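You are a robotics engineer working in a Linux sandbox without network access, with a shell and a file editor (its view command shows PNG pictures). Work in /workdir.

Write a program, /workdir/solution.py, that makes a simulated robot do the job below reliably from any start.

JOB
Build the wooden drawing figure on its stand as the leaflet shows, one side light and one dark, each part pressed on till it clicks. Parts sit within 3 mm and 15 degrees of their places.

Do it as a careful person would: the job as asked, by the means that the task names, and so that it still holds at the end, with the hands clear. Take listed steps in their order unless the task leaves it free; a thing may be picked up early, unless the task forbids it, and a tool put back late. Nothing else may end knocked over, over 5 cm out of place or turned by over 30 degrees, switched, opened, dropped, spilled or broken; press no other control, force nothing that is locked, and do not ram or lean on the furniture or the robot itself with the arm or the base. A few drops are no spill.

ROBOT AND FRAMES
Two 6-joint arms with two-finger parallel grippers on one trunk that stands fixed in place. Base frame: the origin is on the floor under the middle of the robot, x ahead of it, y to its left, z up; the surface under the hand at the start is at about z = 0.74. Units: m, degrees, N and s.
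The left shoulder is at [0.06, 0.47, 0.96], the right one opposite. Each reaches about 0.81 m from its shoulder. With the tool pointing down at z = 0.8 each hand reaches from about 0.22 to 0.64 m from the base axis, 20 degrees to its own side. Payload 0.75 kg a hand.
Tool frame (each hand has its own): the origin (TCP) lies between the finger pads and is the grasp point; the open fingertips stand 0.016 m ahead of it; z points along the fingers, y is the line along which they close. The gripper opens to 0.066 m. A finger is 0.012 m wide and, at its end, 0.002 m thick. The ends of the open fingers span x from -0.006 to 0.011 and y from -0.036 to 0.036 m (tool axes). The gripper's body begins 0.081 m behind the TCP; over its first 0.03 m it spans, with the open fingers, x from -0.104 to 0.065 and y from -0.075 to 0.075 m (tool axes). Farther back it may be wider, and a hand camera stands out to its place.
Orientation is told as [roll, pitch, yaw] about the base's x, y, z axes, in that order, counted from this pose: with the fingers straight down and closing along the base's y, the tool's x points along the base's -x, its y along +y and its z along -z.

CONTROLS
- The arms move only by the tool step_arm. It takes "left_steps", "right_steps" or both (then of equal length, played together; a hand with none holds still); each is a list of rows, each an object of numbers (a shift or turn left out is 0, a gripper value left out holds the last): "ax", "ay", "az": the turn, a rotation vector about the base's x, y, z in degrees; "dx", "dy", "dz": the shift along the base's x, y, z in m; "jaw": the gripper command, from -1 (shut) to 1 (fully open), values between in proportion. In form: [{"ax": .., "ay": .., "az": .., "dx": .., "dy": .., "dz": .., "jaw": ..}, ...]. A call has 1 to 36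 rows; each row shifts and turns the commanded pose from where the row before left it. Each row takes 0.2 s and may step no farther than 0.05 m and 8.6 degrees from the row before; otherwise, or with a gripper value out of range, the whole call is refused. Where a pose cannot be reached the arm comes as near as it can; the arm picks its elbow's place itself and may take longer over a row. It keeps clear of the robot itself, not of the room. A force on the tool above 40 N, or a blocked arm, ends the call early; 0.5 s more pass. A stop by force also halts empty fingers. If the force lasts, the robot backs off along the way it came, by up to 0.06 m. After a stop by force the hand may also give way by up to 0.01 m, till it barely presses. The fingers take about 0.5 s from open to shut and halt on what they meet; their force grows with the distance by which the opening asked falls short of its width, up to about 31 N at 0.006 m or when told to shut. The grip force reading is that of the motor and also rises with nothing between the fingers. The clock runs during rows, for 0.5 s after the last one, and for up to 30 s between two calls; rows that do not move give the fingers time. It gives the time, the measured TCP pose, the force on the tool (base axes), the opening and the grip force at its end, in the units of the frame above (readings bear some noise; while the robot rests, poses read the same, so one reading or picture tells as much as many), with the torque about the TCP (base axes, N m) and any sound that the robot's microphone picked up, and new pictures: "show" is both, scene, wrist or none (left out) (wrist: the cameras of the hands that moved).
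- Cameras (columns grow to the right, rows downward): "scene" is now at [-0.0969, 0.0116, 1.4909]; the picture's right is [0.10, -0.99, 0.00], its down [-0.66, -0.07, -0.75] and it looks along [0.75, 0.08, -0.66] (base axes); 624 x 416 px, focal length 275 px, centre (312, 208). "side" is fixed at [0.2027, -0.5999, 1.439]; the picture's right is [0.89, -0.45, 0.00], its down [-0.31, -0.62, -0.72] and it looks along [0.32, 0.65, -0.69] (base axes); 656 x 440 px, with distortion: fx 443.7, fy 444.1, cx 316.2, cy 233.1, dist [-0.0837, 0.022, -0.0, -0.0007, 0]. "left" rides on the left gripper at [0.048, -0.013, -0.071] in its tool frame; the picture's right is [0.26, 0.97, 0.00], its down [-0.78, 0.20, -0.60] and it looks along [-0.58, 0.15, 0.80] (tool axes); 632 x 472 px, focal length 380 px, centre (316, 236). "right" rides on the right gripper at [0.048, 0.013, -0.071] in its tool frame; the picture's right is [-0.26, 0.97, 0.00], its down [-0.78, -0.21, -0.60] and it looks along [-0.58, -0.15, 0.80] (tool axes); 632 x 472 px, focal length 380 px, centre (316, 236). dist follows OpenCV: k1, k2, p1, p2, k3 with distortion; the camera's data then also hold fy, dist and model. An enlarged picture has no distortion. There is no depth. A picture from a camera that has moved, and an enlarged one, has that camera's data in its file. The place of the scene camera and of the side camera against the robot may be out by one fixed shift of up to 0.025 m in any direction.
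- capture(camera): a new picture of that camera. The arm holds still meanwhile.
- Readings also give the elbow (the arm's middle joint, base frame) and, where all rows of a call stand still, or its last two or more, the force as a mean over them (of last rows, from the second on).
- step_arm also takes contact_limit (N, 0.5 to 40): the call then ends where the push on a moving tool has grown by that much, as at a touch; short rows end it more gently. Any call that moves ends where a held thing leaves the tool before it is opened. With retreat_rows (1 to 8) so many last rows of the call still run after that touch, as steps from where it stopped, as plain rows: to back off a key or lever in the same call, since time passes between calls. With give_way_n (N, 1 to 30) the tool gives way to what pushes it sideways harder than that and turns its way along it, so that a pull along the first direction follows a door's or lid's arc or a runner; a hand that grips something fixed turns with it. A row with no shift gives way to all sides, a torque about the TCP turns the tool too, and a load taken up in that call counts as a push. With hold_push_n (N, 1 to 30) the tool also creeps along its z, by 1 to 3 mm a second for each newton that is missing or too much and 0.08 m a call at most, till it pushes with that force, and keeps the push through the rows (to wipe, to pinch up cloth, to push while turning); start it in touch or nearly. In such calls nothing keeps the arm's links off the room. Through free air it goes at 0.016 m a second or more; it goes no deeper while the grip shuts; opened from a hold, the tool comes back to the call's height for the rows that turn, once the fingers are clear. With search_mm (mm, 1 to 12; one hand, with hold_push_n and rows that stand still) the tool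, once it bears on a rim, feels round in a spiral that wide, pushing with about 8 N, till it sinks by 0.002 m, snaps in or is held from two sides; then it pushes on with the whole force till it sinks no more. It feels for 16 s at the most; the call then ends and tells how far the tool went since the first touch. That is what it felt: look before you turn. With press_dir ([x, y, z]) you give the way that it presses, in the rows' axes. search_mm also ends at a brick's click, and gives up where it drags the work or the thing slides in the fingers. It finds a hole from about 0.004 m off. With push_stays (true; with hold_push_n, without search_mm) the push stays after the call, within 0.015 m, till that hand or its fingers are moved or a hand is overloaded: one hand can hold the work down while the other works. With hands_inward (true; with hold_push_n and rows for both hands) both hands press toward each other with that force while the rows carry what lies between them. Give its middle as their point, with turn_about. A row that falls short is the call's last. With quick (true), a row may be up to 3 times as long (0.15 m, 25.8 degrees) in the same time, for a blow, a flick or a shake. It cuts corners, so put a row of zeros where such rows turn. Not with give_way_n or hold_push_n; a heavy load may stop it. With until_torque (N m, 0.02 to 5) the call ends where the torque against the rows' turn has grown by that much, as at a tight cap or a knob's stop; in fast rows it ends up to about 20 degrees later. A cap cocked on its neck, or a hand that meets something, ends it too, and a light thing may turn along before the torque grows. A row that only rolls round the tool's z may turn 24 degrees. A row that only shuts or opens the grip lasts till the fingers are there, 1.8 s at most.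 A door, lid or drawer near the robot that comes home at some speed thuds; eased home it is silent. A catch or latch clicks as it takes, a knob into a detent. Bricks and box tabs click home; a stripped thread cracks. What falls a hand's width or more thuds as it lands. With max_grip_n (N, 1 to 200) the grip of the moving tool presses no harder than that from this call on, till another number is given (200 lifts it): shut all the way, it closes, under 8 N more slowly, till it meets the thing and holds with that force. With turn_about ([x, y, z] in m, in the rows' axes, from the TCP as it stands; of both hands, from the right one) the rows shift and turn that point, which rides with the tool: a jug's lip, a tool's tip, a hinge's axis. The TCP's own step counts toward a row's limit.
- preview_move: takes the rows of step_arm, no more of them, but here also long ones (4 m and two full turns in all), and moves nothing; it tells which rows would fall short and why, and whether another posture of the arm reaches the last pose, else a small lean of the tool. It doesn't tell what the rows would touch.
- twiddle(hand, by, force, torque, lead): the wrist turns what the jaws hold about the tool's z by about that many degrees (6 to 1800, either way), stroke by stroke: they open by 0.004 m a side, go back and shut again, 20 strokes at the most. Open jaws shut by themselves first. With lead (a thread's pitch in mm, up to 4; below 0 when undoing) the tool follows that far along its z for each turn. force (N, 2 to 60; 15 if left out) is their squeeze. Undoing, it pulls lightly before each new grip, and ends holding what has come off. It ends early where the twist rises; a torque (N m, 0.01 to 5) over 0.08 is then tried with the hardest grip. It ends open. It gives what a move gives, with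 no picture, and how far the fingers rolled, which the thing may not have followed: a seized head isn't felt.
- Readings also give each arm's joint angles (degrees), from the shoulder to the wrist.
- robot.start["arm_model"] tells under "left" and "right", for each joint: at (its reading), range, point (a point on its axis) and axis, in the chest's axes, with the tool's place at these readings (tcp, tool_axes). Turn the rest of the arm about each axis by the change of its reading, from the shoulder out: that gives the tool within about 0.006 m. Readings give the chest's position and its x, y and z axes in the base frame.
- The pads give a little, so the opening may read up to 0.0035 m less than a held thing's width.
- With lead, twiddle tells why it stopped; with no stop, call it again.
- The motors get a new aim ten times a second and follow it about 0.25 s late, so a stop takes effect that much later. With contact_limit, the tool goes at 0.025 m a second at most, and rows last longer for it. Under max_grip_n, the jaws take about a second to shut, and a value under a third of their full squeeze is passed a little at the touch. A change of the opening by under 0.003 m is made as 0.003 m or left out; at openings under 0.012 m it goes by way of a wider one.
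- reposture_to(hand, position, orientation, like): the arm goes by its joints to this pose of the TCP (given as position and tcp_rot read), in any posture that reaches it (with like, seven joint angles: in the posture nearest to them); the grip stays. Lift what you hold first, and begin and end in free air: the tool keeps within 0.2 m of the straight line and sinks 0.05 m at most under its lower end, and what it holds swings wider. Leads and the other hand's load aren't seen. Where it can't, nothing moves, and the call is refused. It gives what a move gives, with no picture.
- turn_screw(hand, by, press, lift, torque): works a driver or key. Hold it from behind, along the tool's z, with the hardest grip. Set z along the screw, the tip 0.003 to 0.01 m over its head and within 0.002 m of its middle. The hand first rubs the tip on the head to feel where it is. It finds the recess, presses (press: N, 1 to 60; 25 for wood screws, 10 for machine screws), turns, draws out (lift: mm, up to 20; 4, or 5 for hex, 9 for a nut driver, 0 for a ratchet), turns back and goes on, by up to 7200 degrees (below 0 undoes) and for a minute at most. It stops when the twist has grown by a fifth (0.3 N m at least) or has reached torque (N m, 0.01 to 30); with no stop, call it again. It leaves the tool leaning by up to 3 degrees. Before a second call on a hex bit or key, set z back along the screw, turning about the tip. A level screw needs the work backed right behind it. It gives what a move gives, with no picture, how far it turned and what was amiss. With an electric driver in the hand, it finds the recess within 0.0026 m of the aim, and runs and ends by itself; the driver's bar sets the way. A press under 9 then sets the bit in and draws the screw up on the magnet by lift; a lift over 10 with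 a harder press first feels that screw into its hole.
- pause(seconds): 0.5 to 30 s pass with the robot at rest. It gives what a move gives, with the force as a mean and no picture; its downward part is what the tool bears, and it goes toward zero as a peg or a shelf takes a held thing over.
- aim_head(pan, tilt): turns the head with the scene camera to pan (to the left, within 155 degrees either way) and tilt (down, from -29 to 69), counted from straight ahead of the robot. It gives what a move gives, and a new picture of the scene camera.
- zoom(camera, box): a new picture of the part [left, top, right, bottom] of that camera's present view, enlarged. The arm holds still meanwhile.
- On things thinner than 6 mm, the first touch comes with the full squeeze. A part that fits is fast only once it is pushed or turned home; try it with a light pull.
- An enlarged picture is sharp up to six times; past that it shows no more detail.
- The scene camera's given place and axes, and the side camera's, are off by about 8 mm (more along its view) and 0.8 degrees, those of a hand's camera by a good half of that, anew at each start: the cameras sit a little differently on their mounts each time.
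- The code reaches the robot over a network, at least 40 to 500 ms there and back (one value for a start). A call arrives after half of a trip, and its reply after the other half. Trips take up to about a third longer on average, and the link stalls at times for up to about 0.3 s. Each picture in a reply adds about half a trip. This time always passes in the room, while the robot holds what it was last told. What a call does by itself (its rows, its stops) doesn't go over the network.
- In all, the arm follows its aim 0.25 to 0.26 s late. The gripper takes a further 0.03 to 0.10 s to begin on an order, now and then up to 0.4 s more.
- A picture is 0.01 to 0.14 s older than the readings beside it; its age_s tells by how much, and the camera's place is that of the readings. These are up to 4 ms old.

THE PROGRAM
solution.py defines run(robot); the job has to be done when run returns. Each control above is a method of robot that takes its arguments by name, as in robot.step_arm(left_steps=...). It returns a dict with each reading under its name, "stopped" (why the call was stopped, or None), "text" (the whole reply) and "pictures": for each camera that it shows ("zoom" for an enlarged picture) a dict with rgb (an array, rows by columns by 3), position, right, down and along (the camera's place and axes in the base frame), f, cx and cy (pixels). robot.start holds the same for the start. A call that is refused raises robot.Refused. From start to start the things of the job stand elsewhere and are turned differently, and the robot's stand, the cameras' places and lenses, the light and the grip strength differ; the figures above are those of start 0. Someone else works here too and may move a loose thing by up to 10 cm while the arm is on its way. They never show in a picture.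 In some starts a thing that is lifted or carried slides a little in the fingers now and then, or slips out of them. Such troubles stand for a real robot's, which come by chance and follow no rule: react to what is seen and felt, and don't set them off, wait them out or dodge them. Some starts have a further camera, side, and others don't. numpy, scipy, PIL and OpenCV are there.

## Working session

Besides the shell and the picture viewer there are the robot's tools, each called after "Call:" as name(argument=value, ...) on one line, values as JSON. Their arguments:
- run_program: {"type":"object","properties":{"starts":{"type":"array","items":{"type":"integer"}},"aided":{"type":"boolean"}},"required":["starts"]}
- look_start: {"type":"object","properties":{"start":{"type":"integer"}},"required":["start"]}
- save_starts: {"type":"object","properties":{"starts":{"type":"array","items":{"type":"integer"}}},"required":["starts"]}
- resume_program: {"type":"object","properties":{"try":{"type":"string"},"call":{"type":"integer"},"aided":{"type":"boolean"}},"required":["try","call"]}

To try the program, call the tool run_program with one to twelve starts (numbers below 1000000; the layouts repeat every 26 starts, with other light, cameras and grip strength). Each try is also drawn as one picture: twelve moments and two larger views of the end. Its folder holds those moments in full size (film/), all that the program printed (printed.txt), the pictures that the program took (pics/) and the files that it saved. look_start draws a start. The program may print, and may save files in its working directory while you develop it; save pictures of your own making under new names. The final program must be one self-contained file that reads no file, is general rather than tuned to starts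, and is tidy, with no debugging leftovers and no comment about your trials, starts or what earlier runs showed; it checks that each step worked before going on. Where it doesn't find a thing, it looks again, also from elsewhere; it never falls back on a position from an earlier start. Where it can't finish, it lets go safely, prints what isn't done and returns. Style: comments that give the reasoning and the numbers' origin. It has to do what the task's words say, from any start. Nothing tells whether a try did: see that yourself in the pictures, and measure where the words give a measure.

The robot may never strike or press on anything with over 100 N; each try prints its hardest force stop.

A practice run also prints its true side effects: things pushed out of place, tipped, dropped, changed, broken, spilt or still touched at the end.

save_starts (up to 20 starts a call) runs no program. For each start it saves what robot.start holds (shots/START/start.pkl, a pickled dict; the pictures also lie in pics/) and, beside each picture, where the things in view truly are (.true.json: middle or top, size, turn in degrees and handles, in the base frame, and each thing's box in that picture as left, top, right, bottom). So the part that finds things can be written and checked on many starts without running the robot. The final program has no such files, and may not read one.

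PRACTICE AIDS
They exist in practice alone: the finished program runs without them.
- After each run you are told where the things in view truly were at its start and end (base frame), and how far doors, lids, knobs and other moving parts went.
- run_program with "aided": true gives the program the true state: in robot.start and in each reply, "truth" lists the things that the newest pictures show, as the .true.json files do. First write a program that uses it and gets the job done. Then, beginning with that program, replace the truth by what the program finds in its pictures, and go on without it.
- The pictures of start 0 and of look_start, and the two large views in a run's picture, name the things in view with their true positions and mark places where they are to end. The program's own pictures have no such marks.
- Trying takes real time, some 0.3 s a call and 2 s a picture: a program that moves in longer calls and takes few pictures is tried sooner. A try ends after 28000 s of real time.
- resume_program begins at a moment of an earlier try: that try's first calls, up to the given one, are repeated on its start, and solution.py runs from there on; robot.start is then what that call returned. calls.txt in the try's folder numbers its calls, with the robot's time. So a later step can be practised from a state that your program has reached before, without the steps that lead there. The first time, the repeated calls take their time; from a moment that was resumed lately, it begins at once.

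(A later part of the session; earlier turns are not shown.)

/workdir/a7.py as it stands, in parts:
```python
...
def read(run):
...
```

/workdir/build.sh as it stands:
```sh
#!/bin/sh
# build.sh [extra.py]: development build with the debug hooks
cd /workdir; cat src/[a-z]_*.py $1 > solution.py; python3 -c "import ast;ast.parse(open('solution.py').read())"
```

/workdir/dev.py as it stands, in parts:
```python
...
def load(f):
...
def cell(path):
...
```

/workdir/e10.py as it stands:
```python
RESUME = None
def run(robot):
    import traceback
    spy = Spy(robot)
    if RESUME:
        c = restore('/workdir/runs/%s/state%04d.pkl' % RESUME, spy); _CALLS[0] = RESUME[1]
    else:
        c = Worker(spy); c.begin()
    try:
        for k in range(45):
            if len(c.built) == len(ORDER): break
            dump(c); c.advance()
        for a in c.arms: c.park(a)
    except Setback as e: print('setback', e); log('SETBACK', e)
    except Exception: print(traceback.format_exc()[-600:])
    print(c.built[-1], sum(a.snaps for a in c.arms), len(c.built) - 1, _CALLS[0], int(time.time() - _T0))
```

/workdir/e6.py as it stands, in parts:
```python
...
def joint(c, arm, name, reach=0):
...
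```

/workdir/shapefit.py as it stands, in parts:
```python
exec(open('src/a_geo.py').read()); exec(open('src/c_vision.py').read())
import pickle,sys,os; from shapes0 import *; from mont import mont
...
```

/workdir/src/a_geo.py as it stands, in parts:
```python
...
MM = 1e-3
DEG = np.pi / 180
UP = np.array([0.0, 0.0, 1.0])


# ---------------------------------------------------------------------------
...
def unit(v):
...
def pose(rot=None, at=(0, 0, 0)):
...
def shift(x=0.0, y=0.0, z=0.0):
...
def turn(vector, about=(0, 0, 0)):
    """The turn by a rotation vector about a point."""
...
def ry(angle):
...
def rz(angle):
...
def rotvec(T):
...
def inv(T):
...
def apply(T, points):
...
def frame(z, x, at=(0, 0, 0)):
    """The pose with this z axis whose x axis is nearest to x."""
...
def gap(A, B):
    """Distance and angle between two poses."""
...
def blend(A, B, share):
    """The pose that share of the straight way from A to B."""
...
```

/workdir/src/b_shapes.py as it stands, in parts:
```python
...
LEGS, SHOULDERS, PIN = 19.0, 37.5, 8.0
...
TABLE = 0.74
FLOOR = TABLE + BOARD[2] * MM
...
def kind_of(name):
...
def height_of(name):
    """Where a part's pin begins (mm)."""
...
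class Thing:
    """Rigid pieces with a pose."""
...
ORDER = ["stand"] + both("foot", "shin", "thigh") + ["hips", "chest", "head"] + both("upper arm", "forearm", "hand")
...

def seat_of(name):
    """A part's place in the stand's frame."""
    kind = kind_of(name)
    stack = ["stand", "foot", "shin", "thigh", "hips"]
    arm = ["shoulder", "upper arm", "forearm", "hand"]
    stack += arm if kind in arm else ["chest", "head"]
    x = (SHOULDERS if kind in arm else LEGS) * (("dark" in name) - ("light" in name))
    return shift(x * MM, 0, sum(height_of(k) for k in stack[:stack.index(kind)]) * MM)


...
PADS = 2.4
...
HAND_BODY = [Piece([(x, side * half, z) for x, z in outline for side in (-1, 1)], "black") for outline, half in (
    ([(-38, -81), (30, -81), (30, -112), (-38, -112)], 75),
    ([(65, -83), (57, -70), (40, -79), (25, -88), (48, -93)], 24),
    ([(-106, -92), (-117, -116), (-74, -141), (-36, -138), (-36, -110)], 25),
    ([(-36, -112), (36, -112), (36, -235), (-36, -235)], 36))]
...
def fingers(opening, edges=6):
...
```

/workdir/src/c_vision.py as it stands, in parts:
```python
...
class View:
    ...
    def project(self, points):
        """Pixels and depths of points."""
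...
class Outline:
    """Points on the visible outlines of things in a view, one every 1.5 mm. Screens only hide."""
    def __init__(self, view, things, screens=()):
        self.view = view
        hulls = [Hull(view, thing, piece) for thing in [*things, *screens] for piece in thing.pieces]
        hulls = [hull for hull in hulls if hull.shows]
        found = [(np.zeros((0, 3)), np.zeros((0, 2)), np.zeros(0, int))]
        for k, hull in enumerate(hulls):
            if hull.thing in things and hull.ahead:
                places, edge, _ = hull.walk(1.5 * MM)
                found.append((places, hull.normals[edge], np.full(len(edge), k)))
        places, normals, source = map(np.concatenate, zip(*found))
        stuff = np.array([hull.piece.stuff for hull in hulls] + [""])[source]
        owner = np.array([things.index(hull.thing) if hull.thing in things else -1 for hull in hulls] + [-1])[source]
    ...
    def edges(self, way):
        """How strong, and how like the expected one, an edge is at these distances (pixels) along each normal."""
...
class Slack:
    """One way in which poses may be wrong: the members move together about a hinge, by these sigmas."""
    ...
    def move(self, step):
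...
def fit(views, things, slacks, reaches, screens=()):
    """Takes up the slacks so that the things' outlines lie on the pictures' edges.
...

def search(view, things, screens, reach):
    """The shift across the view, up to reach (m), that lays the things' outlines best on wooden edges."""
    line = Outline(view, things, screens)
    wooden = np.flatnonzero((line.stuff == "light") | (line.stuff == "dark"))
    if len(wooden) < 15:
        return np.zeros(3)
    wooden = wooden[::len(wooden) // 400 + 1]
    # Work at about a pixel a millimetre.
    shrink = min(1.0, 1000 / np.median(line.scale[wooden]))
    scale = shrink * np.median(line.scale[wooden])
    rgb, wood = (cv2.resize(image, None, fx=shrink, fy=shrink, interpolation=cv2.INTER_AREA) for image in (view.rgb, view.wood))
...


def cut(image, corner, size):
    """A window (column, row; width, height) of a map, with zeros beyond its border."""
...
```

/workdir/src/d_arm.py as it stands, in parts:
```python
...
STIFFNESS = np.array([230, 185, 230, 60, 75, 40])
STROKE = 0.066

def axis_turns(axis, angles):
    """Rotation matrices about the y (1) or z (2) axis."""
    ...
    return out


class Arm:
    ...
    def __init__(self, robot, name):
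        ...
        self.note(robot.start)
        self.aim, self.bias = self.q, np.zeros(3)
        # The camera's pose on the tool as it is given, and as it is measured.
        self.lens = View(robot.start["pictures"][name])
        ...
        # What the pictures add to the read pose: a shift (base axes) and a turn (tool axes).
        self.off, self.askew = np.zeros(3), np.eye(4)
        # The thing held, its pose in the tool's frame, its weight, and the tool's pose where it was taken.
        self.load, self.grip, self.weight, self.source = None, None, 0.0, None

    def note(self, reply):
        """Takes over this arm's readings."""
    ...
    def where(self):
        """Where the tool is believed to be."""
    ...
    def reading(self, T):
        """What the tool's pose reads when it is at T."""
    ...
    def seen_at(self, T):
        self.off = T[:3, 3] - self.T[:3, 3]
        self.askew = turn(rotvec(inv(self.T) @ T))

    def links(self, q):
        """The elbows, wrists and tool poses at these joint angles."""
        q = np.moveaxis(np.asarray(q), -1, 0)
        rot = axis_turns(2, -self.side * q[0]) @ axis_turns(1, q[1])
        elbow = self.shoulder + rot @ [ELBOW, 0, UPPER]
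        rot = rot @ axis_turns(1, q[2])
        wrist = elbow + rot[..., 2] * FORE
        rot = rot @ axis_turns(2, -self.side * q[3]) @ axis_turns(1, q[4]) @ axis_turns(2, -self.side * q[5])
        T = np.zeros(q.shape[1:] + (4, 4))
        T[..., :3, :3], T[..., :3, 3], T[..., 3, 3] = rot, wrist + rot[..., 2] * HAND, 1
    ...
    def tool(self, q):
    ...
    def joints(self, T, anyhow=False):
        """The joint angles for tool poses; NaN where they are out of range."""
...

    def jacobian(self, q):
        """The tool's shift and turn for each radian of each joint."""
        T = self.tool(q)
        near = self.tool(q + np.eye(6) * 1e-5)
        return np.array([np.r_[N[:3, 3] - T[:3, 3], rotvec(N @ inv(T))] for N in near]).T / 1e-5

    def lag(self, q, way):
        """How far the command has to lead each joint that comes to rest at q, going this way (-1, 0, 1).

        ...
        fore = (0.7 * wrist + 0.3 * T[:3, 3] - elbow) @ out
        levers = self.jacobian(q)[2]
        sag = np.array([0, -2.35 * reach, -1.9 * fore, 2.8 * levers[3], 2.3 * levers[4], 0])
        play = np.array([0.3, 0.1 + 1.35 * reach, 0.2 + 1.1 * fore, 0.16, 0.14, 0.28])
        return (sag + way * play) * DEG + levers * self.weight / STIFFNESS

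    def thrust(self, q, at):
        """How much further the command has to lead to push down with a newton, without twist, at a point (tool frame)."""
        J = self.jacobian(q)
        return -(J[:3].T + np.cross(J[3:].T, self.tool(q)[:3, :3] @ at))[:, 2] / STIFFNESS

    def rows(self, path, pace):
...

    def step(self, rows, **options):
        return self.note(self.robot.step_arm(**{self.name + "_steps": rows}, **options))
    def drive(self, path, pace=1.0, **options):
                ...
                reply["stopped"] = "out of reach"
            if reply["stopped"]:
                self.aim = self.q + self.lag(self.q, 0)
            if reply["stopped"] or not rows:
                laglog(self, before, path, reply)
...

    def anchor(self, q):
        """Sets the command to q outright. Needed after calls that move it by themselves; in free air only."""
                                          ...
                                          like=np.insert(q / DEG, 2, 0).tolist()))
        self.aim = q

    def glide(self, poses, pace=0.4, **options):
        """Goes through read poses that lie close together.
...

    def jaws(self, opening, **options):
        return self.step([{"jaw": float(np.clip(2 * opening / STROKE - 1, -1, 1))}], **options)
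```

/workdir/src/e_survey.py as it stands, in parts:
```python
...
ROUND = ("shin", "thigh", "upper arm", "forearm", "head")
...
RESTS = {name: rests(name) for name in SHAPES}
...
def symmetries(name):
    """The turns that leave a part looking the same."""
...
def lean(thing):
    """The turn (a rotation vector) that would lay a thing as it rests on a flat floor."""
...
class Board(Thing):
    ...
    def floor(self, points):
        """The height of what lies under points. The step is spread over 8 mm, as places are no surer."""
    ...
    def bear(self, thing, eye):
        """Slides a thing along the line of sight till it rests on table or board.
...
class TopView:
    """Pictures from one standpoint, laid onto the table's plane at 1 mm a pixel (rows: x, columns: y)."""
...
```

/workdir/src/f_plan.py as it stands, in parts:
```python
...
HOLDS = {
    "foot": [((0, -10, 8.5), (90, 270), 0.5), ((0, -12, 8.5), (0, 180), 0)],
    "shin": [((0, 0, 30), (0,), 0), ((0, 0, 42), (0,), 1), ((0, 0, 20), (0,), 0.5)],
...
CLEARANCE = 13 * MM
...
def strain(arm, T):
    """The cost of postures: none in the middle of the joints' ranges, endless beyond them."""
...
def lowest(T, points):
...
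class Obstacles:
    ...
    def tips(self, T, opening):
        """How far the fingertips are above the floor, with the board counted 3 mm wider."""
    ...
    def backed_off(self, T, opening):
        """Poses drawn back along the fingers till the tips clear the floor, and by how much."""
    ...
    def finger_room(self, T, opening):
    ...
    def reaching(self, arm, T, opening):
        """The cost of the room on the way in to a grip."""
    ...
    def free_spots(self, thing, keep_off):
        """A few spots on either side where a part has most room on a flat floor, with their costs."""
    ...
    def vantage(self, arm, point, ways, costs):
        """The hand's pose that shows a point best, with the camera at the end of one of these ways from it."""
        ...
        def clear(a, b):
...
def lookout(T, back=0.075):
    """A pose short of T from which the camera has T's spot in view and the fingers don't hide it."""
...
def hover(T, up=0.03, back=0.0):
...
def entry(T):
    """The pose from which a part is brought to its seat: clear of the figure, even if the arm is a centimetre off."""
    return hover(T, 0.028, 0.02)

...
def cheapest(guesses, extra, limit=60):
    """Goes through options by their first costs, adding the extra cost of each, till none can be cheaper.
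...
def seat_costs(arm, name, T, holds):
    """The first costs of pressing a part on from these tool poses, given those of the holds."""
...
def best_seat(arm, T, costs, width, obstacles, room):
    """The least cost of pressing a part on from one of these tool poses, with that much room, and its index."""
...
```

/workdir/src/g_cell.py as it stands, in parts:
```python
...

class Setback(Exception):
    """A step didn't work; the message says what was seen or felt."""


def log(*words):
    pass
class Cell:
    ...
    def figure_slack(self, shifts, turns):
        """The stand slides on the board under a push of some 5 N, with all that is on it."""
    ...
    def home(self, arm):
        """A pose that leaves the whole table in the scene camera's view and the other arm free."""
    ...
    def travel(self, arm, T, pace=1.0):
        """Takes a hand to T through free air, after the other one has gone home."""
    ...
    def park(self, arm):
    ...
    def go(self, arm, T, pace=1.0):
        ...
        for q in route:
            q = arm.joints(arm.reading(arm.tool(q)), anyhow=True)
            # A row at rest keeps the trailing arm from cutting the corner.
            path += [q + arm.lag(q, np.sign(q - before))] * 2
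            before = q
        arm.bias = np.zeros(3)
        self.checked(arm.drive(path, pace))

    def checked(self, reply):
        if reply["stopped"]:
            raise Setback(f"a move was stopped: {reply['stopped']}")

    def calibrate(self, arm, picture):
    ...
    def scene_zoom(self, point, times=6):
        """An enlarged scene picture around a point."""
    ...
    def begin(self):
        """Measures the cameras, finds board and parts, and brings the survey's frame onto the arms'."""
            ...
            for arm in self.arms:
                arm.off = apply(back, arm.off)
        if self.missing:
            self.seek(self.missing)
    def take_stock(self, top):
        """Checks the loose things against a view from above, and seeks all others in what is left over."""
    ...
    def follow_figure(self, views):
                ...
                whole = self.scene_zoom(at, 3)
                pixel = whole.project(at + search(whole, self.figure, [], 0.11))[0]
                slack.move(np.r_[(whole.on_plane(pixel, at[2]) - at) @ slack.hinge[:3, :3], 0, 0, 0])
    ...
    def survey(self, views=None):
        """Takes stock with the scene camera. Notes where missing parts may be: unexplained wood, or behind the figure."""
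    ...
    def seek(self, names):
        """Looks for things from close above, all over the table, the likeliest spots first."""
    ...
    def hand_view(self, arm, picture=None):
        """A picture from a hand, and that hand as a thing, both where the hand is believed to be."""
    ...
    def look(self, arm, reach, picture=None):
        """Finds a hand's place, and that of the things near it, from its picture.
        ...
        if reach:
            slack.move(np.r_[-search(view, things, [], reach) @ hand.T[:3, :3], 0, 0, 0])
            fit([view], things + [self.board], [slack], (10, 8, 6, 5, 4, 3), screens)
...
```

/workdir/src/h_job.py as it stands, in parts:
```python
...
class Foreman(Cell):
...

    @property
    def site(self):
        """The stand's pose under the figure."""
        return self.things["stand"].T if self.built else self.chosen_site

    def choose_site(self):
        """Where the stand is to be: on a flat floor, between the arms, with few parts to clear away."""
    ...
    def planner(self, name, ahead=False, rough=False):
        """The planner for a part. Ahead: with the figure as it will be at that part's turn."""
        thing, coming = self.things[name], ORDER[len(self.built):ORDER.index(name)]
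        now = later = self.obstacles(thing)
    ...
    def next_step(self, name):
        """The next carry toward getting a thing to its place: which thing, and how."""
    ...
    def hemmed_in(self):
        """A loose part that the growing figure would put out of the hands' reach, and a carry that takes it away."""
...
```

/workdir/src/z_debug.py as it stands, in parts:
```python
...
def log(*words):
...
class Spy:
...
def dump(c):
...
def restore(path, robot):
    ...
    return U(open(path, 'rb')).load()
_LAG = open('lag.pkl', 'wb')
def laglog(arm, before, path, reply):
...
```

```bash
cd /workdir && cp -r src src_ctx5 && python3 - <<'EOF'
import re
def sub(path, old, new, count=1):
    s=open(path).read()
    assert old in s, (path, old[:60])
    open(path,'w').write(s.replace(old,new,count))

# ---- arm
p='src/d_arm.py'
sub(p,"        self.aim, self.bias = self.q, np.zeros(3)\n",
"""        # What has been learnt of the joints' sag, and where and which way the last short move was to take them.
        self.aim, self.trim, self.last = self.q, np.zeros(6), None
""")
sub(p,"""        self.off, self.askew = np.zeros(3), np.eye(4)
""","""        self.off, self.askew = np.zeros(3), np.eye(4)
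        self.sightings = []
""")
sub(p,"""        self.askew = turn(rotvec(inv(self.T) @ T))
""","""        self.askew = turn(rotvec(inv(self.T) @ T))
        self.sightings.append(np.r_[self.q, self.off, rotvec(self.askew)])

    def recall(self, q):
        \"\"\"Expects the tool to be off as it was seen to be in like postures.\"\"\"
        if self.sightings:
            seen = np.array(self.sightings)
            weights = (np.linalg.norm((seen[:, :6] - q) * (1, 1, 1, 1, 1, 0.3), axis=1) + 0.2) ** -6
            mean = np.average(seen[:, 6:], axis=0, weights=weights)
            self.off, self.askew = mean[:3], turn(mean[3:])
""")
sub(p,"""    def jacobian(self, q):
        \"\"\"The tool's shift and turn for each radian of each joint.\"\"\"
        T = self.tool(q)
        near = self.tool(q + np.eye(6) * 1e-5)
        return np.array([np.r_[N[:3, 3] - T[:3, 3], rotvec(N @ inv(T))] for N in near]).T / 1e-5
""","""    def slopes(self, q, at=(0, 0, 0)):
        \"\"\"How a point on the tool shifts for each radian of each joint (a column each).\"\"\"
        return ((self.tool(q + np.eye(6) * 1e-5) - self.tool(q))[:, :3] @ np.r_[at, 1]).T / 1e-5
""")
sub(p,"levers = self.jacobian(q)[2]","levers = self.slopes(q)[2]")
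sub(p,"return (sag + way * play) * DEG + levers","return (sag + way * play) * DEG + self.trim + levers")
sub(p,"""        J = self.jacobian(q)
        return -(J[:3].T + np.cross(J[3:].T, self.tool(q)[:3, :3] @ at))[:, 2] / STIFFNESS
""","""        return -self.slopes(q, at)[2] / STIFFNESS
""")
s=open(p).read()
i=s.index("    def glide(self"); j=s.index("    def jaws(self")
s=s[:i]+'''    def slide(self, goals, pace):
        """Goes through joint angles that lie close together.

        A joint that turns back first has to take up its friction. That is done on the spot, or else
        the joints would set off one after the other and swing the tool some millimetres aside. A joint
        that is to stay is aimed at the middle of its friction, where it sticks.
        """
        path, q = [], self.q
        for goal in goals:
            way = np.sign(goal - q) * (np.abs(goal - q) > 0.02 * DEG)
            lead = self.lag(goal, way)
            path += [q + lead, goal + lead]
            q = goal
        reply = self.drive(path, pace)
        if reply["stopped"]:
            raise Setback(f"a move was stopped: {reply['stopped']}")
        self.last = way, goal
        # Each call scatters by 0.1 to 0.3 degrees a joint, so little of one miss is taken for a steady one.
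        self.trim = self.trim + 0.15 * np.abs(way) * np.clip(goal - self.q, -0.4 * DEG, 0.4 * DEG)

    def reach(self, *poses, pace=0.4):
        """Takes the tool through poses that lie close together. It ends within a millimetre or two."""
        self.slide([self.joints(self.reading(T), anyhow=True) for T in poses], pace)

    def nudge(self, at, goal, above, slop):
        """Moves a point on the tool so that the shoulder's lift alone will take it down to a goal, from this far above.

        Only joints that are off by more than the slop (mm: across, along that way) turn; the fewer
        do, the less the tool scatters. Tells whether none had to.
        """
        slopes = self.slopes(self.q, at)[:, :3]
        miss = goal - apply(self.where(), at)
        change = np.linalg.solve(slopes, miss)
        change *= np.abs(change) * np.linalg.norm(np.cross(slopes.T, unit(slopes[:, 1])), axis=1) > slop[0] * MM
        rise = (miss - slopes @ change)[2] + above
        if not change.any() and abs(rise) < slop[1] * MM:
            return True
        change[1] = rise / slopes[2, 1]
        self.slide([self.q + np.r_[change, 0, 0, 0]], 0.25)
        return False

    def settle(self, at, goal, above, slop):
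        return any(self.nudge(at, goal, above, slop) for _ in range(7))

'''+s[j:]
s=s.replace("""            if reply["stopped"]:
                self.aim = self.q + self.lag(self.q, 0)
""","""            if reply["stopped"]:
                self.aim = self.q
""")
s=s.replace("""def axis_turns(""",'''class Setback(Exception):
    """A step didn't work; the message says what was seen or felt."""


def axis_turns(''',1)
open(p,'w').write(s)
sub('src/g_cell.py','''class Setback(Exception):
    """A step didn't work; the message says what was seen or felt."""


''','')

# ---- vision
p='src/c_vision.py'
sub(p,"hulls = [hull for hull in hulls if hull.shows]","hulls = [hull for hull in hulls if hull.shows and (hull.ahead or hull.thing.name != \"body\")]")
s=open(p).read()
i=s.index("def search(view"); j=s.index("def cut(")
s=s[:i]+'''def matches(view, things, screens, shifts):
    """How well the things' outlines would lie on wooden edges after each of these shifts."""
    line = Outline(view, things, screens)
    wooden = np.flatnonzero((line.stuff == "light") | (line.stuff == "dark"))
    if len(wooden) < 15:
        return np.zeros(len(shifts))
    wooden = wooden[::len(wooden) // 400 + 1]
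    # Work at about a pixel a millimetre.
    shrink = min(1.0, 1000 / np.median(line.scale[wooden]))
    rgb, wood = (cv2.resize(image, None, fx=shrink, fy=shrink, interpolation=cv2.INTER_AREA) for image in (view.rgb, view.wood))
    middle = line.places[wooden].mean(0)
    offsets = np.round(np.clip((view.project(middle + shifts)[0] - view.project(middle)[0]) * shrink, -200, 200)).astype(int)
    level = rgb.mean(2) + 30
    across, down = (cv2.Sobel(rgb, -1, k, 1 - k) / 4 for k in (1, 0))
    r = np.abs(offsets).max()
    total = np.zeros((2 * r + 1, 2 * r + 1), np.float32)
    bins = np.round(np.arctan2(*line.normals[wooden].T[::-1]) / (np.pi / 6)).astype(int) % 12
    for k in set(bins):
        c, s = np.cos(k * np.pi / 6), np.sin(k * np.pi / 6)
        inner, outer = (cut(wood, (round(side * 2 * c), round(side * 2 * s)), wood.shape[::-1]) for side in (-1, 1))
        edge = np.minimum(np.linalg.norm(c * across + s * down, axis=2) / level, 0.25) * inner * (1 - 0.65 * outer)
        edge = np.pad(cv2.GaussianBlur(edge, (0, 0), 1.3), r + 1)
        for u, v in np.round((line.pixels[wooden[bins == k]] + 0.5) * shrink + 0.5).astype(int):
            total += edge[v:v + 2 * r + 1, u:u + 2 * r + 1]
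    return total[offsets[:, 1] + r, offsets[:, 0] + r] / np.sqrt(len(wooden))


def search(views, things, screens, reach):
    """The shift, up to reach (m), that lays the things' outlines best on wooden edges. One view tells no depth."""
    way = np.arange(-reach, reach, MM)
    shifts = np.stack(np.meshgrid(way, way, way if len(views) > 1 else 0), -1).reshape(-1, 3) @ views[0].T[:3, :3].T
    total = sum(matches(view, things, screens, shifts) for view in views) + 1e-6
    return shifts[(total * np.exp(-0.3 * (shifts ** 2).sum(1) / reach ** 2)).argmax()]


'''+s[j:]
open(p,'w').write(s)
p='src/g_cell.py'
sub(p,"search(whole, self.figure","search([whole], self.figure")
sub(p,"-search(view, things, [], reach)","-search([view], things, [], reach)")
sub(p,"""            q = arm.joints(arm.reading(arm.tool(q)), anyhow=True)
""","""            arm.recall(q)
            q = arm.joints(arm.reading(arm.tool(q)), anyhow=True)
""")
sub(p,"""        arm.bias = np.zeros(3)
        self.checked(arm.drive(path, pace))

    def checked(self, reply):
        if reply["stopped"]:
            raise Setback(f"a move was stopped: {reply['stopped']}")
""","""        arm.drive(path, pace)
""")
sub(p,"""                arm.off = apply(back, arm.off)
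""","""                arm.off, arm.sightings = apply(back, arm.off), []
""")
p='src/d_arm.py'
sub(p,"""        reply = self.drive(path, pace)
        if reply["stopped"]:
            raise Setback(f"a move was stopped: {reply['stopped']}")
        self.last""","""        self.drive(path, pace)
        self.last""")
s=open(p).read()
i=s.index("    def step(self"); j=s.index("    def anchor(self")
s=s[:i]+'''    def step(self, rows):
        reply = self.note(self.robot.step_arm(**{self.name + "_steps": rows}))
        # A row that falls short ends the call, too. Either leaves the command where the arm got to.
        if reply["stopped"] or "out of reach" in reply["text"]:
            self.aim = self.q
            raise Setback(f"the {self.name} arm was stopped ({reply['stopped'] or 'out of reach'})")

    def drive(self, path, pace=1.0):
        """Takes the command through these joint angles."""
        rows = self.rows(list(path), pace)
        for first in range(0, len(rows), 36):
            self.step(rows[first:first + 36])
        self.aim = path[-1]

'''+s[j:]
s=s.replace('''    def jaws(self, opening, **options):
        return self.step([{"jaw": float(np.clip(2 * opening / STROKE - 1, -1, 1))}], **options)''','''    def jaws(self, opening):
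        self.step([{"jaw": float(np.clip(2 * opening / STROKE - 1, -1, 1))}])''')
open(p,'w').write(s)

# ---- plan
p='src/f_plan.py'
sub(p,'"foot": [((0, -10, 8.5), (90, 270), 0.5), ((0, -12, 8.5), (0, 180), 0)],','"foot": [((0, -10, 8.5), (90, 270), np.inf), ((0, -12, 8.5), (0, 180), 0)],')
sub(p,"""even if the arm is a centimetre off.\"\"\"
    return hover(T, 0.028, 0.02)""","""even if the arm is 15 mm off.\"\"\"
    return hover(T, 0.03, 0.04)""")
sub('src/b_shapes.py','''def seat_of(name):
    """A part's place in the stand's frame."""
    kind = kind_of(name)
    stack = ["stand", "foot", "shin", "thigh", "hips"]
    arm = ["shoulder", "upper arm", "forearm", "hand"]
    stack += arm if kind in arm else ["chest", "head"]
    x = (SHOULDERS if kind in arm else LEGS) * (("dark" in name) - ("light" in name))
    return shift(x * MM, 0, sum(height_of(k) for k in stack[:stack.index(kind)]) * MM)
''','''# What each kind is pressed onto.
BEARERS = {"foot": "stand", "shin": "foot", "thigh": "shin", "hips": "thigh", "chest": "hips", "head": "chest",
           "upper arm": "chest", "forearm": "upper arm", "hand": "forearm"}


def bearers_of(name):
    other = "dark" if "light" in name else "light" if "dark" in name else "neither"
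    return [below for below in ORDER if kind_of(below) == BEARERS.get(kind_of(name)) and other not in below]


def seat_of(name):
    """A part's place in the stand's frame."""
    if name == "stand":
        return np.eye(4)
    kind, below = kind_of(name), bearers_of(name)[0]
    x = (SHOULDERS if "arm" in kind or kind == "hand" else LEGS) * (("dark" in name) - ("light" in name))
    return shift(x * MM, 0, seat_of(below)[2, 3] + height_of("shoulder" if kind == "upper arm" else below) * MM)
''')
EOF
cat > src/i_work.py <<'EOF'
# ---------------------------------------------------------------------------
# Handling the parts
# ---------------------------------------------------------------------------

class Worker(Foreman):
    """Takes parts, puts them down and presses them on."""

    def take(self, name, step):
        """Takes a part as planned. Gives False, with nothing touched, if it doesn't lie as was thought."""
        arm, thing = step.arm, self.things[name]
        thing.T, opening = step.start, min(step.width + CLEARANCE, STROKE)

        def goal():
            return self.obstacles(thing).backed_off(thing.T @ step.grip, opening)[0]
        planned = goal()
        self.spent[name].append((arm.name, planned))
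        self.travel(arm, lookout(planned))
        view, hand, _ = self.look(arm, 0.025)
        if thing.score < 0.6:
            self.take_stock(TopView([view], [hand]))
        far, turned = gap(planned, goal())
        if self.things.get(name) is not thing or thing.score < 0.45 or far > 0.012 or turned > 12 * DEG:
            return False
        arm.jaws(opening)
        arm.reach(goal() @ shift(0, 0, -0.03))
        self.look(arm, 0)
        arm.reach(hover(goal(), 6 * MM, 6 * MM))
        self.look(arm, 0)
        arm.settle(ORIGIN, goal()[:3, 3], 4 * MM, (0.9, 3))
        any(arm.nudge(ORIGIN, goal()[:3, 3], 0, (2, 0.8)) for _ in range(3))
        log("miss", (inv(goal()) @ arm.where())[:3, 3] / MM, rotvec(inv(goal()) @ arm.where()) / DEG, "tips", self.obstacles().tips(arm.where(), arm.opening) / MM, arm.trim / DEG * 10)
        arm.jaws(0)
        arm.step([{}])
        log("closed", arm.opening / MM, step.width / MM)
        # The pads give by up to 3.5 mm. A rough grip may also turn the part between them.
        if arm.opening < (4 * MM if step.rough else step.width - 5 * MM) or arm.opening > step.width + 4 * MM:
            raise Setback(f"the fingers closed to {arm.opening / MM:.0f} mm on the {name}, not to {step.width / MM:.0f}")
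        # The pads centre and square the part; along their faces it stays as it lay.
        slip = inv(arm.where()) @ thing.T @ step.grip
        arm.grip = shift(slip[0, 3], 0, slip[2, 3]) @ ry(rotvec(slip)[1]) @ inv(step.grip)
        arm.load, arm.source = self.things.pop(name), arm.where()
        # The stand weighs 0.6 kg; the parts are too light to matter.
        arm.weight = 5.9 if name == "stand" else 0.0
        arm.reach(hover(arm.source, 0.02), hover(arm.source, 0.05))
        self.look_in_hand(arm)
        return True

    def look_in_hand(self, arm):
        """Finds how the load sits between the fingers. Gives the hand's view, the hand and the load."""
        view, hand = self.hand_view(arm)
        if arm.opening < 4 * MM:
            raise Setback(f"the {arm.load.name} has left the fingers")
        pads, tried = hand.T @ shift(PADS * MM, 0, 0.008), []
        for pitch, slide in itertools.product((0, 15, -15), (0, 7, -7)):
            part = Thing(arm.load.name, pads @ shift(slide * MM) @ ry(pitch * DEG) @ inv(pads) @ hand.T @ arm.grip)
            slack = Slack([part], pads, (3, 1.5, 3), (4, 10, 3))
            fit([view], [part], [slack], (5, 4, 3, 2, 1, 1), [hand, *self.figure])
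            tried.append(part)
            if part.score > 0.55:
                break
        part = max(tried, key=lambda part: part.score + 0.1 * (part is tried[0]))
        change = inv(pads) @ part.T @ inv(hand.T @ arm.grip) @ pads
        if part.score > 0.45:
            arm.grip = inv(hand.T) @ part.T
        part.T = hand.T @ arm.grip
        log("held", view, [part], [hand], change[:3, 3] / MM, rotvec(change) / DEG, arm.opening / MM, len(tried))
        return view, hand, part

    def let_go(self, arm, T):
        """Opens the hand a little, leaving its load at T."""
        thing, arm.load, arm.weight = arm.load, None, 0.0
        thing.T, self.things[thing.name] = T, thing
        # The arm stops pushing as the fingers open, but its command stays; that is taken back in one row.
        arm.jaws(min(arm.opening + 9 * MM, STROKE))
        arm.drive([arm.q + arm.lag(arm.q, 0)], 1.2)
        return thing

    def withdraw(self, arm):
        arm.reach(arm.where() @ shift(0, 0, -0.025), lookout(arm.where()))

    def put(self, arm, place, planned):
        """Puts a hand's load down at a place. If it has turned in the fingers, the planned tool pose is kept to as needed."""
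        obstacles, middle = self.obstacles(arm), apply(place, arm.load.middle)
        for share in (1, 0.7, 0.4, 0):
            T = blend(planned, place @ inv(arm.grip), share)
            T = shift(*middle - apply(T @ arm.grip, arm.load.middle)) @ T
            points = apply(T @ arm.grip, arm.load.points)
            T = hover(T, -min((points[:, 2] - self.board.floor(points)).min(), obstacles.tips(T, arm.opening)))
            if np.isfinite(strain(arm, np.array([T, lookout(T)])).sum() + obstacles.reaching(arm, T, arm.opening + 9 * MM)):
                break
        self.travel(arm, hover(T, 0.04))
        self.look(arm, 0.02)
        arm.reach(hover(T, 0.012))
        self.look(arm, 0)
        arm.nudge(ORIGIN, T[:3, 3], -1.5 * MM, (1.5, 0))
        log("put down", share, (arm.where() - T)[:3, 3] / MM, arm.force)
        if arm.weight:
            arm.weight = 0.0
            arm.nudge(ORIGIN, T[:3, 3], -1.5 * MM, (9, 0))
        thing = self.let_go(arm, arm.where() @ arm.grip)
        thing.T = turn(lean(thing), thing.centre) @ thing.T
        self.board.bear(thing, thing.centre + UP)
        self.withdraw(arm)
        view, hand, _ = self.look(arm, 0.01)
        if thing.score < 0.6:
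            self.take_stock(TopView([view], [hand]))

    def seat(self, name):
        """A part's place on the pins that bear it, turned as the stand is."""
        places = [(self.things[below].T @ inv(seat_of(below)) @ seat_of(name))[:3, 3] for below in bearers_of(name)]
        return pose(self.site[:3, :3], np.mean(places, axis=0))

    def post_watcher(self, arm, point):
        """Brings a hand to where it sees a joint from the front and its own side, nearly level. Tells whether it can."""
        options = list(itertools.product((0.24, 0.30), (25, 40, 55), (12, 22, 34)))
        ways = [far * np.array([-np.sin(a * DEG) * np.cos(e * DEG), arm.side * np.cos(a * DEG) * np.cos(e * DEG), np.sin(e * DEG)])
                for far, a, e in options]
        costs = [((a - 35) / 20) ** 2 + ((e - 12) / 15) ** 2 + 5 * far for far, a, e in options]
        T = self.obstacles(arm).vantage(arm, point, ways, costs)
        if T is None:
            return False
        self.go(arm, T)
        return bool(self.look(arm, 0.04)[2])

    def hand_zoom(self, arm, point, width):
        """An enlarged picture of what lies around a point in a hand's view."""
        view = arm.lens
        view.T = arm.where() @ arm.camera
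        pixel, depth = view.project(point)
        size = view.size * min(width * view.f / depth / view.size[0], 1)
        corner = np.clip(pixel - size / 2, 0, view.size - size)
        return self.hand_view(arm, self.robot.zoom(camera=arm.name, box=[*corner.tolist(), *(corner + size).tolist()])["pictures"]["zoom"])[0]

    def sight(self, arm, watcher, reach=0.0):
        """Measures the held part against its seat, from all sides that can see the joint.

        Gives the part's pose in the seat's frame. With a reach, the hand may be off by that much.
        """
        own, hand, part = self.look_in_hand(arm)
        body = Thing("body", hand.T, HAND_BODY)
        rig, seat = [own, hand, body, part], self.seat(part.name)[:3, 3]
        point = (seat + part.centre) / 2 if reach else seat + 0.012 * UP
        views = [self.scene_zoom(point)] + ([self.hand_zoom(watcher, point, 0.16 + 4 * reach)] if watcher else [])
        bearers = [self.things[below] for below in bearers_of(part.name) if below != "stand"]
        slacks = [Slack([view], shift(*point), *sigmas) for view, sigmas in zip(views, ((2, 0.3), (4, 1.5)))]
        slacks.append(self.figure_slack(2, 1.5))
        if reach:
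            for view, slack in zip(views, slacks):
                slack.move(np.r_[-search([view], self.figure, rig[1:], 0.012), 0, 0, 0])
            fit(views, self.figure, slacks, (3, 2, 1.5), rig[1:])
            change = shift(*search(views, [part], [hand, body, *self.figure], reach))
            for member in rig:
                member.T = change @ member.T
        slacks += [Slack([below], below.T, 0.3, (0.1, 0.1, 0.1 if kind_of(below.name) in ROUND else 1)) for below in bearers]
        slacks += [Slack(rig, shift(*part.T[:3, 3]), 5, 2.5), Slack([part], hand.T @ shift(0, 0, 0.008), (1.5, 0.7, 1.5), (2, 4, 2))]
        fit(views + [own], self.figure + [part], slacks, (4, 3, 2, 1.5, 1, 0.7) if reach else (2.5, 1.5, 1, 0.7), [hand, body])
        arm.seen_at(hand.T)
        arm.grip = inv(hand.T) @ part.T
        if watcher:
            watcher.seen_at(views[1].T @ inv(watcher.camera))
        miss = inv(self.seat(part.name)) @ part.T
        miss = miss @ max(symmetries(part.name), key=lambda way: np.trace(miss @ way))
        for view in views + [own]:
            log("", view, self.figure + [part], [hand, body])
        log("sight", miss[:3, 3] / MM, rotvec(miss) / DEG, "inhand", slacks[-1].used[:3] / MM, slacks[-1].used[3:] / DEG,
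            "off", arm.off / MM, rotvec(arm.askew) / DEG, "site", self.site[:3, 3] / MM, rotvec(self.site) / DEG)
        if min(part.score, np.average([thing.score for thing in self.figure], weights=[thing.seen + 1 for thing in self.figure])) < 0.35:
            raise Setback(f"the {part.name} and its seat don't show where they should")
        return miss

    def seated(self, arm, height=0.0):
        """The tool's pose that holds its load squarely, that high over its seat, with the least turn."""
        name = arm.load.name
        poses = self.seat(name) @ shift(0, 0, height) @ symmetries(name) @ inv(arm.grip)
        T = max(poses, key=lambda T: np.trace(T[:3, :3] @ arm.where()[:3, :3].T))
        return T

    def line_up(self, arm, watcher, top):
        """Brings a load to 5 mm over the pin's top, so that the shoulder alone can lower it on. Tells whether it is there."""
        name = arm.load.name
        # A degree of yaw moves the hips' holes by 0.3 mm and the shoulders' pins by 0.65.
        limits = np.array([2, 2, 1.2 if name in ("hips", "chest") else 90 if kind_of(name) in ROUND else 4]) * DEG
        for _ in range(6):
            miss = self.sight(arm, watcher)
            mouth = self.seat(name)[:3, 3] + (top - 0.5 * MM) * UP
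            if (np.abs(rotvec(miss)) > limits).any():
                arm.reach(self.seated(arm, top + 7 * MM), pace=0.25)
            elif arm.nudge(arm.grip[:3, 3], mouth, 5 * MM, (0.65, 3)):
                return True
            log("settled", arm.settle(arm.grip[:3, 3], mouth, 5 * MM, (0.45, 2.5)))
        return False

    def insert(self, arm, watcher):
        """Lowers a load onto its pin."""
        name = arm.load.name
        # The rod meets the hips 2 mm before the pins do.
        top = (PIN + 2 * (name == "hips")) * MM
        for _ in range(4):
            arm.reach(self.seated(arm, top + 0.01), pace=0.25)
            arm.settle(arm.grip[:3, 3], self.seat(name)[:3, 3] + top * UP, 6 * MM, (1, 3))
            if not self.line_up(arm, watcher, top):
                break
            seat = self.seat(name)[:3, 3]
            arm.nudge(arm.grip[:3, 3], seat + (top - 0.5 * MM) * UP, -3 * MM, (9, 0))
            log("dip", (inv(self.seat(name)) @ arm.where() @ arm.grip)[:3, 3] / MM, arm.force)
            arm.nudge(arm.grip[:3, 3], seat, 0, (0.8, 0))
            log("down", (inv(self.seat(name)) @ arm.where() @ arm.grip)[:3, 3] / MM, arm.force)
            miss = self.sight(arm, watcher)
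            # On the pin's rounded end the part may stick by friction; on the hole's rim it stays higher, and aside.
            if miss[2, 3] < 4 * MM or miss[2, 3] < 7 * MM and np.linalg.norm(miss[:2, 3]) < 1.2 * MM:
                return
            arm.reach(hover(arm.where(), 0.01), pace=0.25)
        raise Setback(f"the {name} doesn't find its pin")

    def mount(self, arm, grip):
        """Brings a hand's load onto its pin and presses it home. Grip is the hold that was planned."""
        name = arm.load.name
        turns = symmetries(name)
        T = self.seat(name) @ turns @ inv(arm.grip)
        index = best_seat(arm, T, seat_costs(arm, name, T, 0), arm.opening, self.obstacles(), 7 * MM)[1]
        if index is None:
            raise Setback(f"the {name} sits too far askew in the fingers")
        self.travel(arm, entry(T[index]))
        watcher = self.other(arm)
        if not self.post_watcher(watcher, self.seat(name)[:3, 3] + 0.015 * UP):
            watcher = None
        self.sight(arm, watcher, 0.024)
        arm.reach(self.seated(arm, 0.028))
        self.insert(arm, watcher)
        for again in range(3):
            log("tips", lowest(inv(arm.grip), np.vstack([piece.points for piece in fingers(round(arm.opening, 3))])) / MM)
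            self.press(arm)
            # The part sets itself straight on its pin, but keeps its yaw.
            held = inv(self.seat(name)) @ arm.where() @ arm.grip
            way = max(turns, key=lambda way: np.trace(way.T @ held))
            self.let_go(arm, self.seat(name) @ rz(rotvec(held @ way.T)[2] * (kind_of(name) not in ROUND)))
            if self.unlatched() < 0 or again == 2:
                break
            arm.reach(hover(self.things[name].T @ way @ grip, 2 * MM))
            arm.jaws(0)
            arm.load = self.things.pop(name)
            arm.grip = inv(arm.where()) @ hover(arm.load.T @ way, 1 * MM)
            self.sight(arm, watcher)
        self.built.append(name)
        self.withdraw(arm)
        log("BUILT", name, self.unlatched(), rotvec(inv(self.site) @ self.things[name].T) / DEG)

    def unlatched(self):
        """How many of the figure's joints aren't home, going by the sounds."""
        return len(self.built) - 1 - sum(arm.snaps for arm in self.arms)

    def press(self, arm):
        """Pushes a load down till it snaps; that takes 5 to 8 N. Ends with a light push."""
        down, at = np.array([0, 1, 0, 0, 0, 0]), arm.grip[:3, 3]
        q = arm.q.copy()
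        q[1] += (self.seat(arm.load.name)[2, 3] - apply(arm.where(), at)[2]) / arm.slopes(q, at)[2, 1]
        for push in (3, 6, 9, 12, 15):
            arm.drive([q + arm.lag(q, down) + push * arm.thrust(q, at)])
            log("push", push, (inv(self.seat(arm.load.name)) @ arm.where() @ arm.grip)[:3, 3] / MM, arm.force, arm.opening / MM)
            if self.unlatched() < 0:
                break
        arm.drive([arm.q + arm.lag(arm.q, 0) + 3 * arm.thrust(q, at)])
        log("eased", (inv(self.seat(arm.load.name)) @ arm.where() @ arm.grip)[:3, 3] / MM, arm.force)

    def advance(self):
        """Does the next carry."""
        name = ORDER[len(self.built)]
        if name not in self.things:
            self.survey()
        if name not in self.things:
            self.seek([name])
        if name not in self.things:
            raise Setback(f"the {name} is not to be seen")
        if name == "stand":
            self.chosen_site = self.choose_site()
            if self.chosen_site is self.things[name].T:
                self.built.append(name)
                return
        # The feet are too low to be in the way; from the shins on, the figure is.
        other, step = self.hemmed_in() if name == "light shin" else (None, None)
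        if other is None:
            other, step = self.next_step(name)
        log("STEP", other, step.arm.name, step.cost, step.final, step.rough, (step.goal @ step.grip)[:3, 2] * 10, (step.goal @ step.grip)[:3, 0] * 10)
        if not self.take(other, step):
            return
        if step.final and other != "stand":
            self.mount(step.arm, step.grip)
        else:
            self.put(step.arm, step.goal, step.goal @ step.grip)
            self.spent[other].clear()
            self.moved.add(other)
EOF
python3 - <<'EOF'
p='/workdir/src/a_geo.py'
s=open(p).read()
s=s.replace("UP = np.array([0.0, 0.0, 1.0])\n","UP = np.array([0.0, 0.0, 1.0])\nORIGIN = np.zeros(3)\n")
open(p,'w').write(s)
p='/workdir/src/z_debug.py'
s=open(p).read()
s=s[:s.index("_LAG = open")]
open(p,'w').write(s)
EOF
cat > t1.py <<'EOF'
from dev import *
for s in map(int,sys.argv[1:]):
  c=cell(f'states/start{s}/state.pkl'); c.built=[]; out=[]; t0=time.time(); n=0
  for name in ORDER:
    if name not in c.things: c.things[name]=Thing(name,shift(.4,.36 if 'light' in name else -.36+.05*len(c.things)%2*0,TABLE)@RESTS[name][0])
  def do(nm,st,tag=''):
    t=c.things[nm]; out.append('%s%s:%s%.0f%s'%(tag,''.join(w[:2] for w in nm.split()),st.arm.name[0],st.cost,'' if st.final else '>(%.2f,%.2f,%s%s)'%(*st.goal[:2,3],'u' if st.goal[2,2]>.9 else 'l','R' if st.rough else '')))
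    t.T=st.goal
    if not st.final: c.moved.add(nm)
  for name in ORDER:
    if name=='stand':
        c.chosen_site=c.choose_site()
        if c.chosen_site is c.things['stand'].T: c.built.append(name); continue
    if name=='light shin':
        while (r:=c.hemmed_in())[0]: do(*r,'H')
    for k in range(8):
        try: nm,st=c.next_step(name)
        except Setback as e: out.append('FAIL '+str(e)); break
        do(nm,st)
        if st.final: break
    else: out.append('LOOP')
    c.things[name].T=c.site@seat_of(name)
    c.built.append(name)
  print(s,'%.0fs'%(time.time()-t0),c.site[:2,3],len(out),' '.join(out),flush=True)
EOF
export OMP_NUM_THREADS=1 OPENBLAS_NUM_THREADS=1; python3 -c "
from dev import *
print([(n,(seat_of(n)[:3,3]/MM).round(1).tolist()) for n in ORDER])"; (python3 t1.py 1 4 7 > v/a.txt 2>&1 &  python3 t1.py 16 5 12 > v/b.txt 2>&1; wait); cat v/a.txt v/b.txt
```

```text
[('stand', [0.0, 0.0, 0.0]), ('light foot', [-19.0, 0.0, 18.0]), ('dark foot', [19.0, 0.0, 18.0]), ('light shin', [-19.0, 0.0, 34.0]), ('dark shin', [19.0, 0.0, 34.0]), ('light thigh', [-19.0, 0.0, 90.0]), ('dark thigh', [19.0, 0.0, 90.0]), ('hips', [0.0, 0.0, 152.0]), ('chest', [0.0, 0.0, 184.3]), ('head', [0.0, 0.0, 247.3]), ('light upper arm', [-37.5, 0.0, 243.8]), ('dark upper arm', [37.5, 0.0, 243.8]), ('light forearm', [-37.5, 0.0, 291.8]), ('dark forearm', [37.5, 0.0, 291.8]), ('light hand', [-37.5, 0.0, 327.8]), ('dark hand', [37.5, 0.0, 327.8])]
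1 64s [0.46 0.02] 24 lifo:r31>(0.41,-0.19,lR) lifo:r25>(0.40,-0.21,l) lifo:r12>(0.42,-0.20,u) lifo:r8 dafo:r25>(0.41,-0.19,l) dafo:r11>(0.42,-0.20,u) dafo:r7 Hch:r27>(0.42,-0.33,l) lish:l2>(0.38,0.22,l) lish:l0 dash:r0 lith:l0 dath:r0 hi:l2 ch:r11>(0.41,-0.35,u) ch:r2 he:l0 liupar:l0 daupar:r0 lifo:l0 dafo:r2 liha:l9>(0.39,0.24,lR) liha:l2 daha:r9
4 49s [0.46 0.07] 22 lifo:l11>(0.36,0.23,u) lifo:l6 dafo:r26>(0.40,-0.16,l) dafo:r26>(0.39,-0.14,l) dafo:r15>(0.52,-0.17,u) dafo:r7 Hliupar:r11>(0.43,-0.16,l) Hhi:l8>(0.34,0.20,l) lish:l1 dash:r0 lith:l0 dath:r0 hi:l1 ch:r2 he:l0 liupar:l3 daupar:r1 lifo:l0 dafo:r1 liha:l9 daha:l19>(0.39,0.23,lR) daha:l4
7 14s [0.38 0.01] 21 st:r0 lifo:r25>(0.39,-0.19,l) lifo:r17>(0.51,-0.13,u) lifo:r7 dafo:r13>(0.51,-0.13,u) dafo:r5 lish:l0 dash:r1 lith:l0 dath:r1 hi:r6 ch:r8>(0.39,-0.20,u) ch:r2 he:l0 liupar:r4 daupar:r0 lifo:l0 dafo:r0 liha:l15>(0.39,0.25,lR) liha:l2 daha:r7
16 30s [0.46 0.03] 19 lifo:l32>(0.35,0.17,lR) lifo:l15>(0.36,0.16,u) lifo:l7 dafo:r15>(0.46,-0.19,u) dafo:r9 Hch:r10>(0.41,-0.34,u) lish:l0 dash:r1 lith:l0 dath:r0 hi:l9 ch:r2 he:l0 liupar:l0 daupar:r0 lifo:l1 dafo:r0 liha:l3 daha:r11
5 25s [ 0.47 -0.03] 22 st:r0 lifo:r26>(0.37,-0.17,l) lifo:r13>(0.41,-0.24,u) lifo:r7 dafo:r10>(0.52,-0.30,u) dafo:r7 Hhi:r12>(0.42,-0.26,lR) Hch:r32>(0.42,-0.43,l) lish:l1 dash:r0 lith:l0 dath:r0 hi:r2 ch:r6>(0.51,-0.25,u) ch:r1 he:l0 liupar:l7 daupar:r0 lifo:l0 dafo:r3 liha:l2 daha:r8
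12 39s [0.38 0.02] 21 dash:r0>(0.42,-0.26,l) dafo:r1>(0.47,-0.22,l) st:l1 lifo:l12>(0.44,0.27,u) lifo:l6 dafo:l33>(0.44,0.29,lR) dafo:l14>(0.44,0.27,u) dafo:l10 lish:l0 dash:r0 lith:l10 dath:l9 hi:l2 ch:r2 he:l0 liupar:l0 daupar:l3 lifo:l10 dafo:r0 liha:l2 daha:r3
```

```bash
cd /workdir && cat > sub.py <<'EOF'
def sub(path, old, new, count=1):
    path='/workdir/src/'+path; s=open(path).read()
    assert old in s, (path, old[:70])
    open(path,'w').write(s.replace(old,new,count))
def between(path, a, b, new):
    path='/workdir/src/'+path; s=open(path).read()
    i=s.index(a); j=s.index(b,i) if b else len(s)
    open(path,'w').write(s[:i]+new+s[j:])
EOF
python3 - <<'EOF'
from sub import *
sub('g_cell.py','''    @property
    def missing(self):''','''    @property
    def to_do(self):
        return [name for name in ORDER if name not in self.built]

    @property
    def missing(self):''')
sub('h_job.py','ORDER[len(self.built):ORDER.index(name)]','self.to_do[:self.to_do.index(name)]')
sub('i_work.py','name = ORDER[len(self.built)]','name = self.to_do[0]')
sub('i_work.py','''        T = max(poses, key=lambda T: np.trace(T[:3, :3] @ arm.where()[:3, :3].T))
        return T
''','''        return max(poses, key=lambda T: np.trace(T[:3, :3] @ arm.where()[:3, :3].T))
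''')
sub('d_arm.py','''            self.aim = self.q
            raise''','''            self.aim, self.adrift = self.q, True
            raise''')
sub('d_arm.py','''        self.aim = q

''','''        self.aim, self.adrift = q, False

''')
sub('d_arm.py','''        self.sightings = []
''','''        self.sightings = []
        # Whether a stop has left the command unknown.
        self.adrift = False
''')
open('/workdir/src/i_work.py','a').write('''
    def put_aside(self, arm):
        """Puts a load down on a free spot, the way up that it was taken."""
        obstacles, (taken, lay) = self.obstacles(arm), (arm.source, arm.load.T)
        spots = [(self.site[:3, 3], 0)] if arm.weight else obstacles.free_spots(arm.load, self.site[:3, 3])
        middle = arm.load.centre
        options = [(shift(*(spot - middle) * (1, 1, 0)) @ turn((0, 0, yaw * DEG), middle), cost)
                   for spot, cost in spots for yaw in range(-90, 91, 15)] + [(np.eye(4), 20)]
        changes, costs = map(np.array, zip(*options))
        T = changes @ taken
        index = cheapest(costs + strain(arm, T) + strain(arm, lookout(T)),
                         lambda index: obstacles.reaching(arm, hover(T[index], 0.005), arm.opening + 9 * MM))[1]
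        change = changes[index or -1]
        self.put(arm, change @ lay, change @ taken)

    def back_off(self, arm):
        """Gets a hand into free air after a setback."""
        arm.step([{}])
        if arm.load and arm.opening < 4 * MM:
            arm.load, arm.weight = None, 0.0
        if arm.load and self.unlatched() < 0:
            self.built.append(self.let_go(arm, self.seat(arm.load.name)).name)
        T = arm.where()
        if self.obstacles().finger_room(T, arm.opening) < 0.04 or T[2, 3] < FLOOR + 0.05:
            if not arm.load:
                arm.jaws(min(arm.opening + 9 * MM, STROKE))
            # A load may be on a pin, so it goes straight up first.
            arm.reach(hover(T, 0.014 if arm.load else 0.002), hover(T, 0.02, 0.05))
        if arm.adrift:
            arm.anchor(arm.q + arm.lag(arm.q, 0))

    def recover(self):
        """Gets both hands free and empty, and takes stock anew."""
        for arm in self.arms:
            self.back_off(arm)
        for arm in self.arms:
            if arm.load:
                self.put_aside(arm)
        self.survey()
''')
open('/workdir/e10.py','w').write('''RESUME = None
def run(robot):
    import traceback
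    spy = Spy(robot); troubled = False; setbacks = 0
    if RESUME:
        c = restore('/workdir/runs/%s/state%04d.pkl' % RESUME, spy); _CALLS[0] = RESUME[1]
    else:
        c = Worker(spy); c.begin()
    for k in range(60):
        try:
            if not c.to_do:
                for a in c.arms: c.park(a)
                break
            if troubled: c.recover()
            else: dump(c); c.advance()
            troubled = False
        except (Setback, robot.Refused) as e:
            print(_CALLS[0], e); log('SETBACK', e); troubled = True; setbacks += 1
            if setbacks > 2: break
        except Exception: print(traceback.format_exc()[-600:]); break
    print(c.built[-1:], sum(a.snaps for a in c.arms), len(c.built) - 1, _CALLS[0], int(time.time() - _T0))
''')
EOF
./build.sh e10.py
```

```text
(no output)
```

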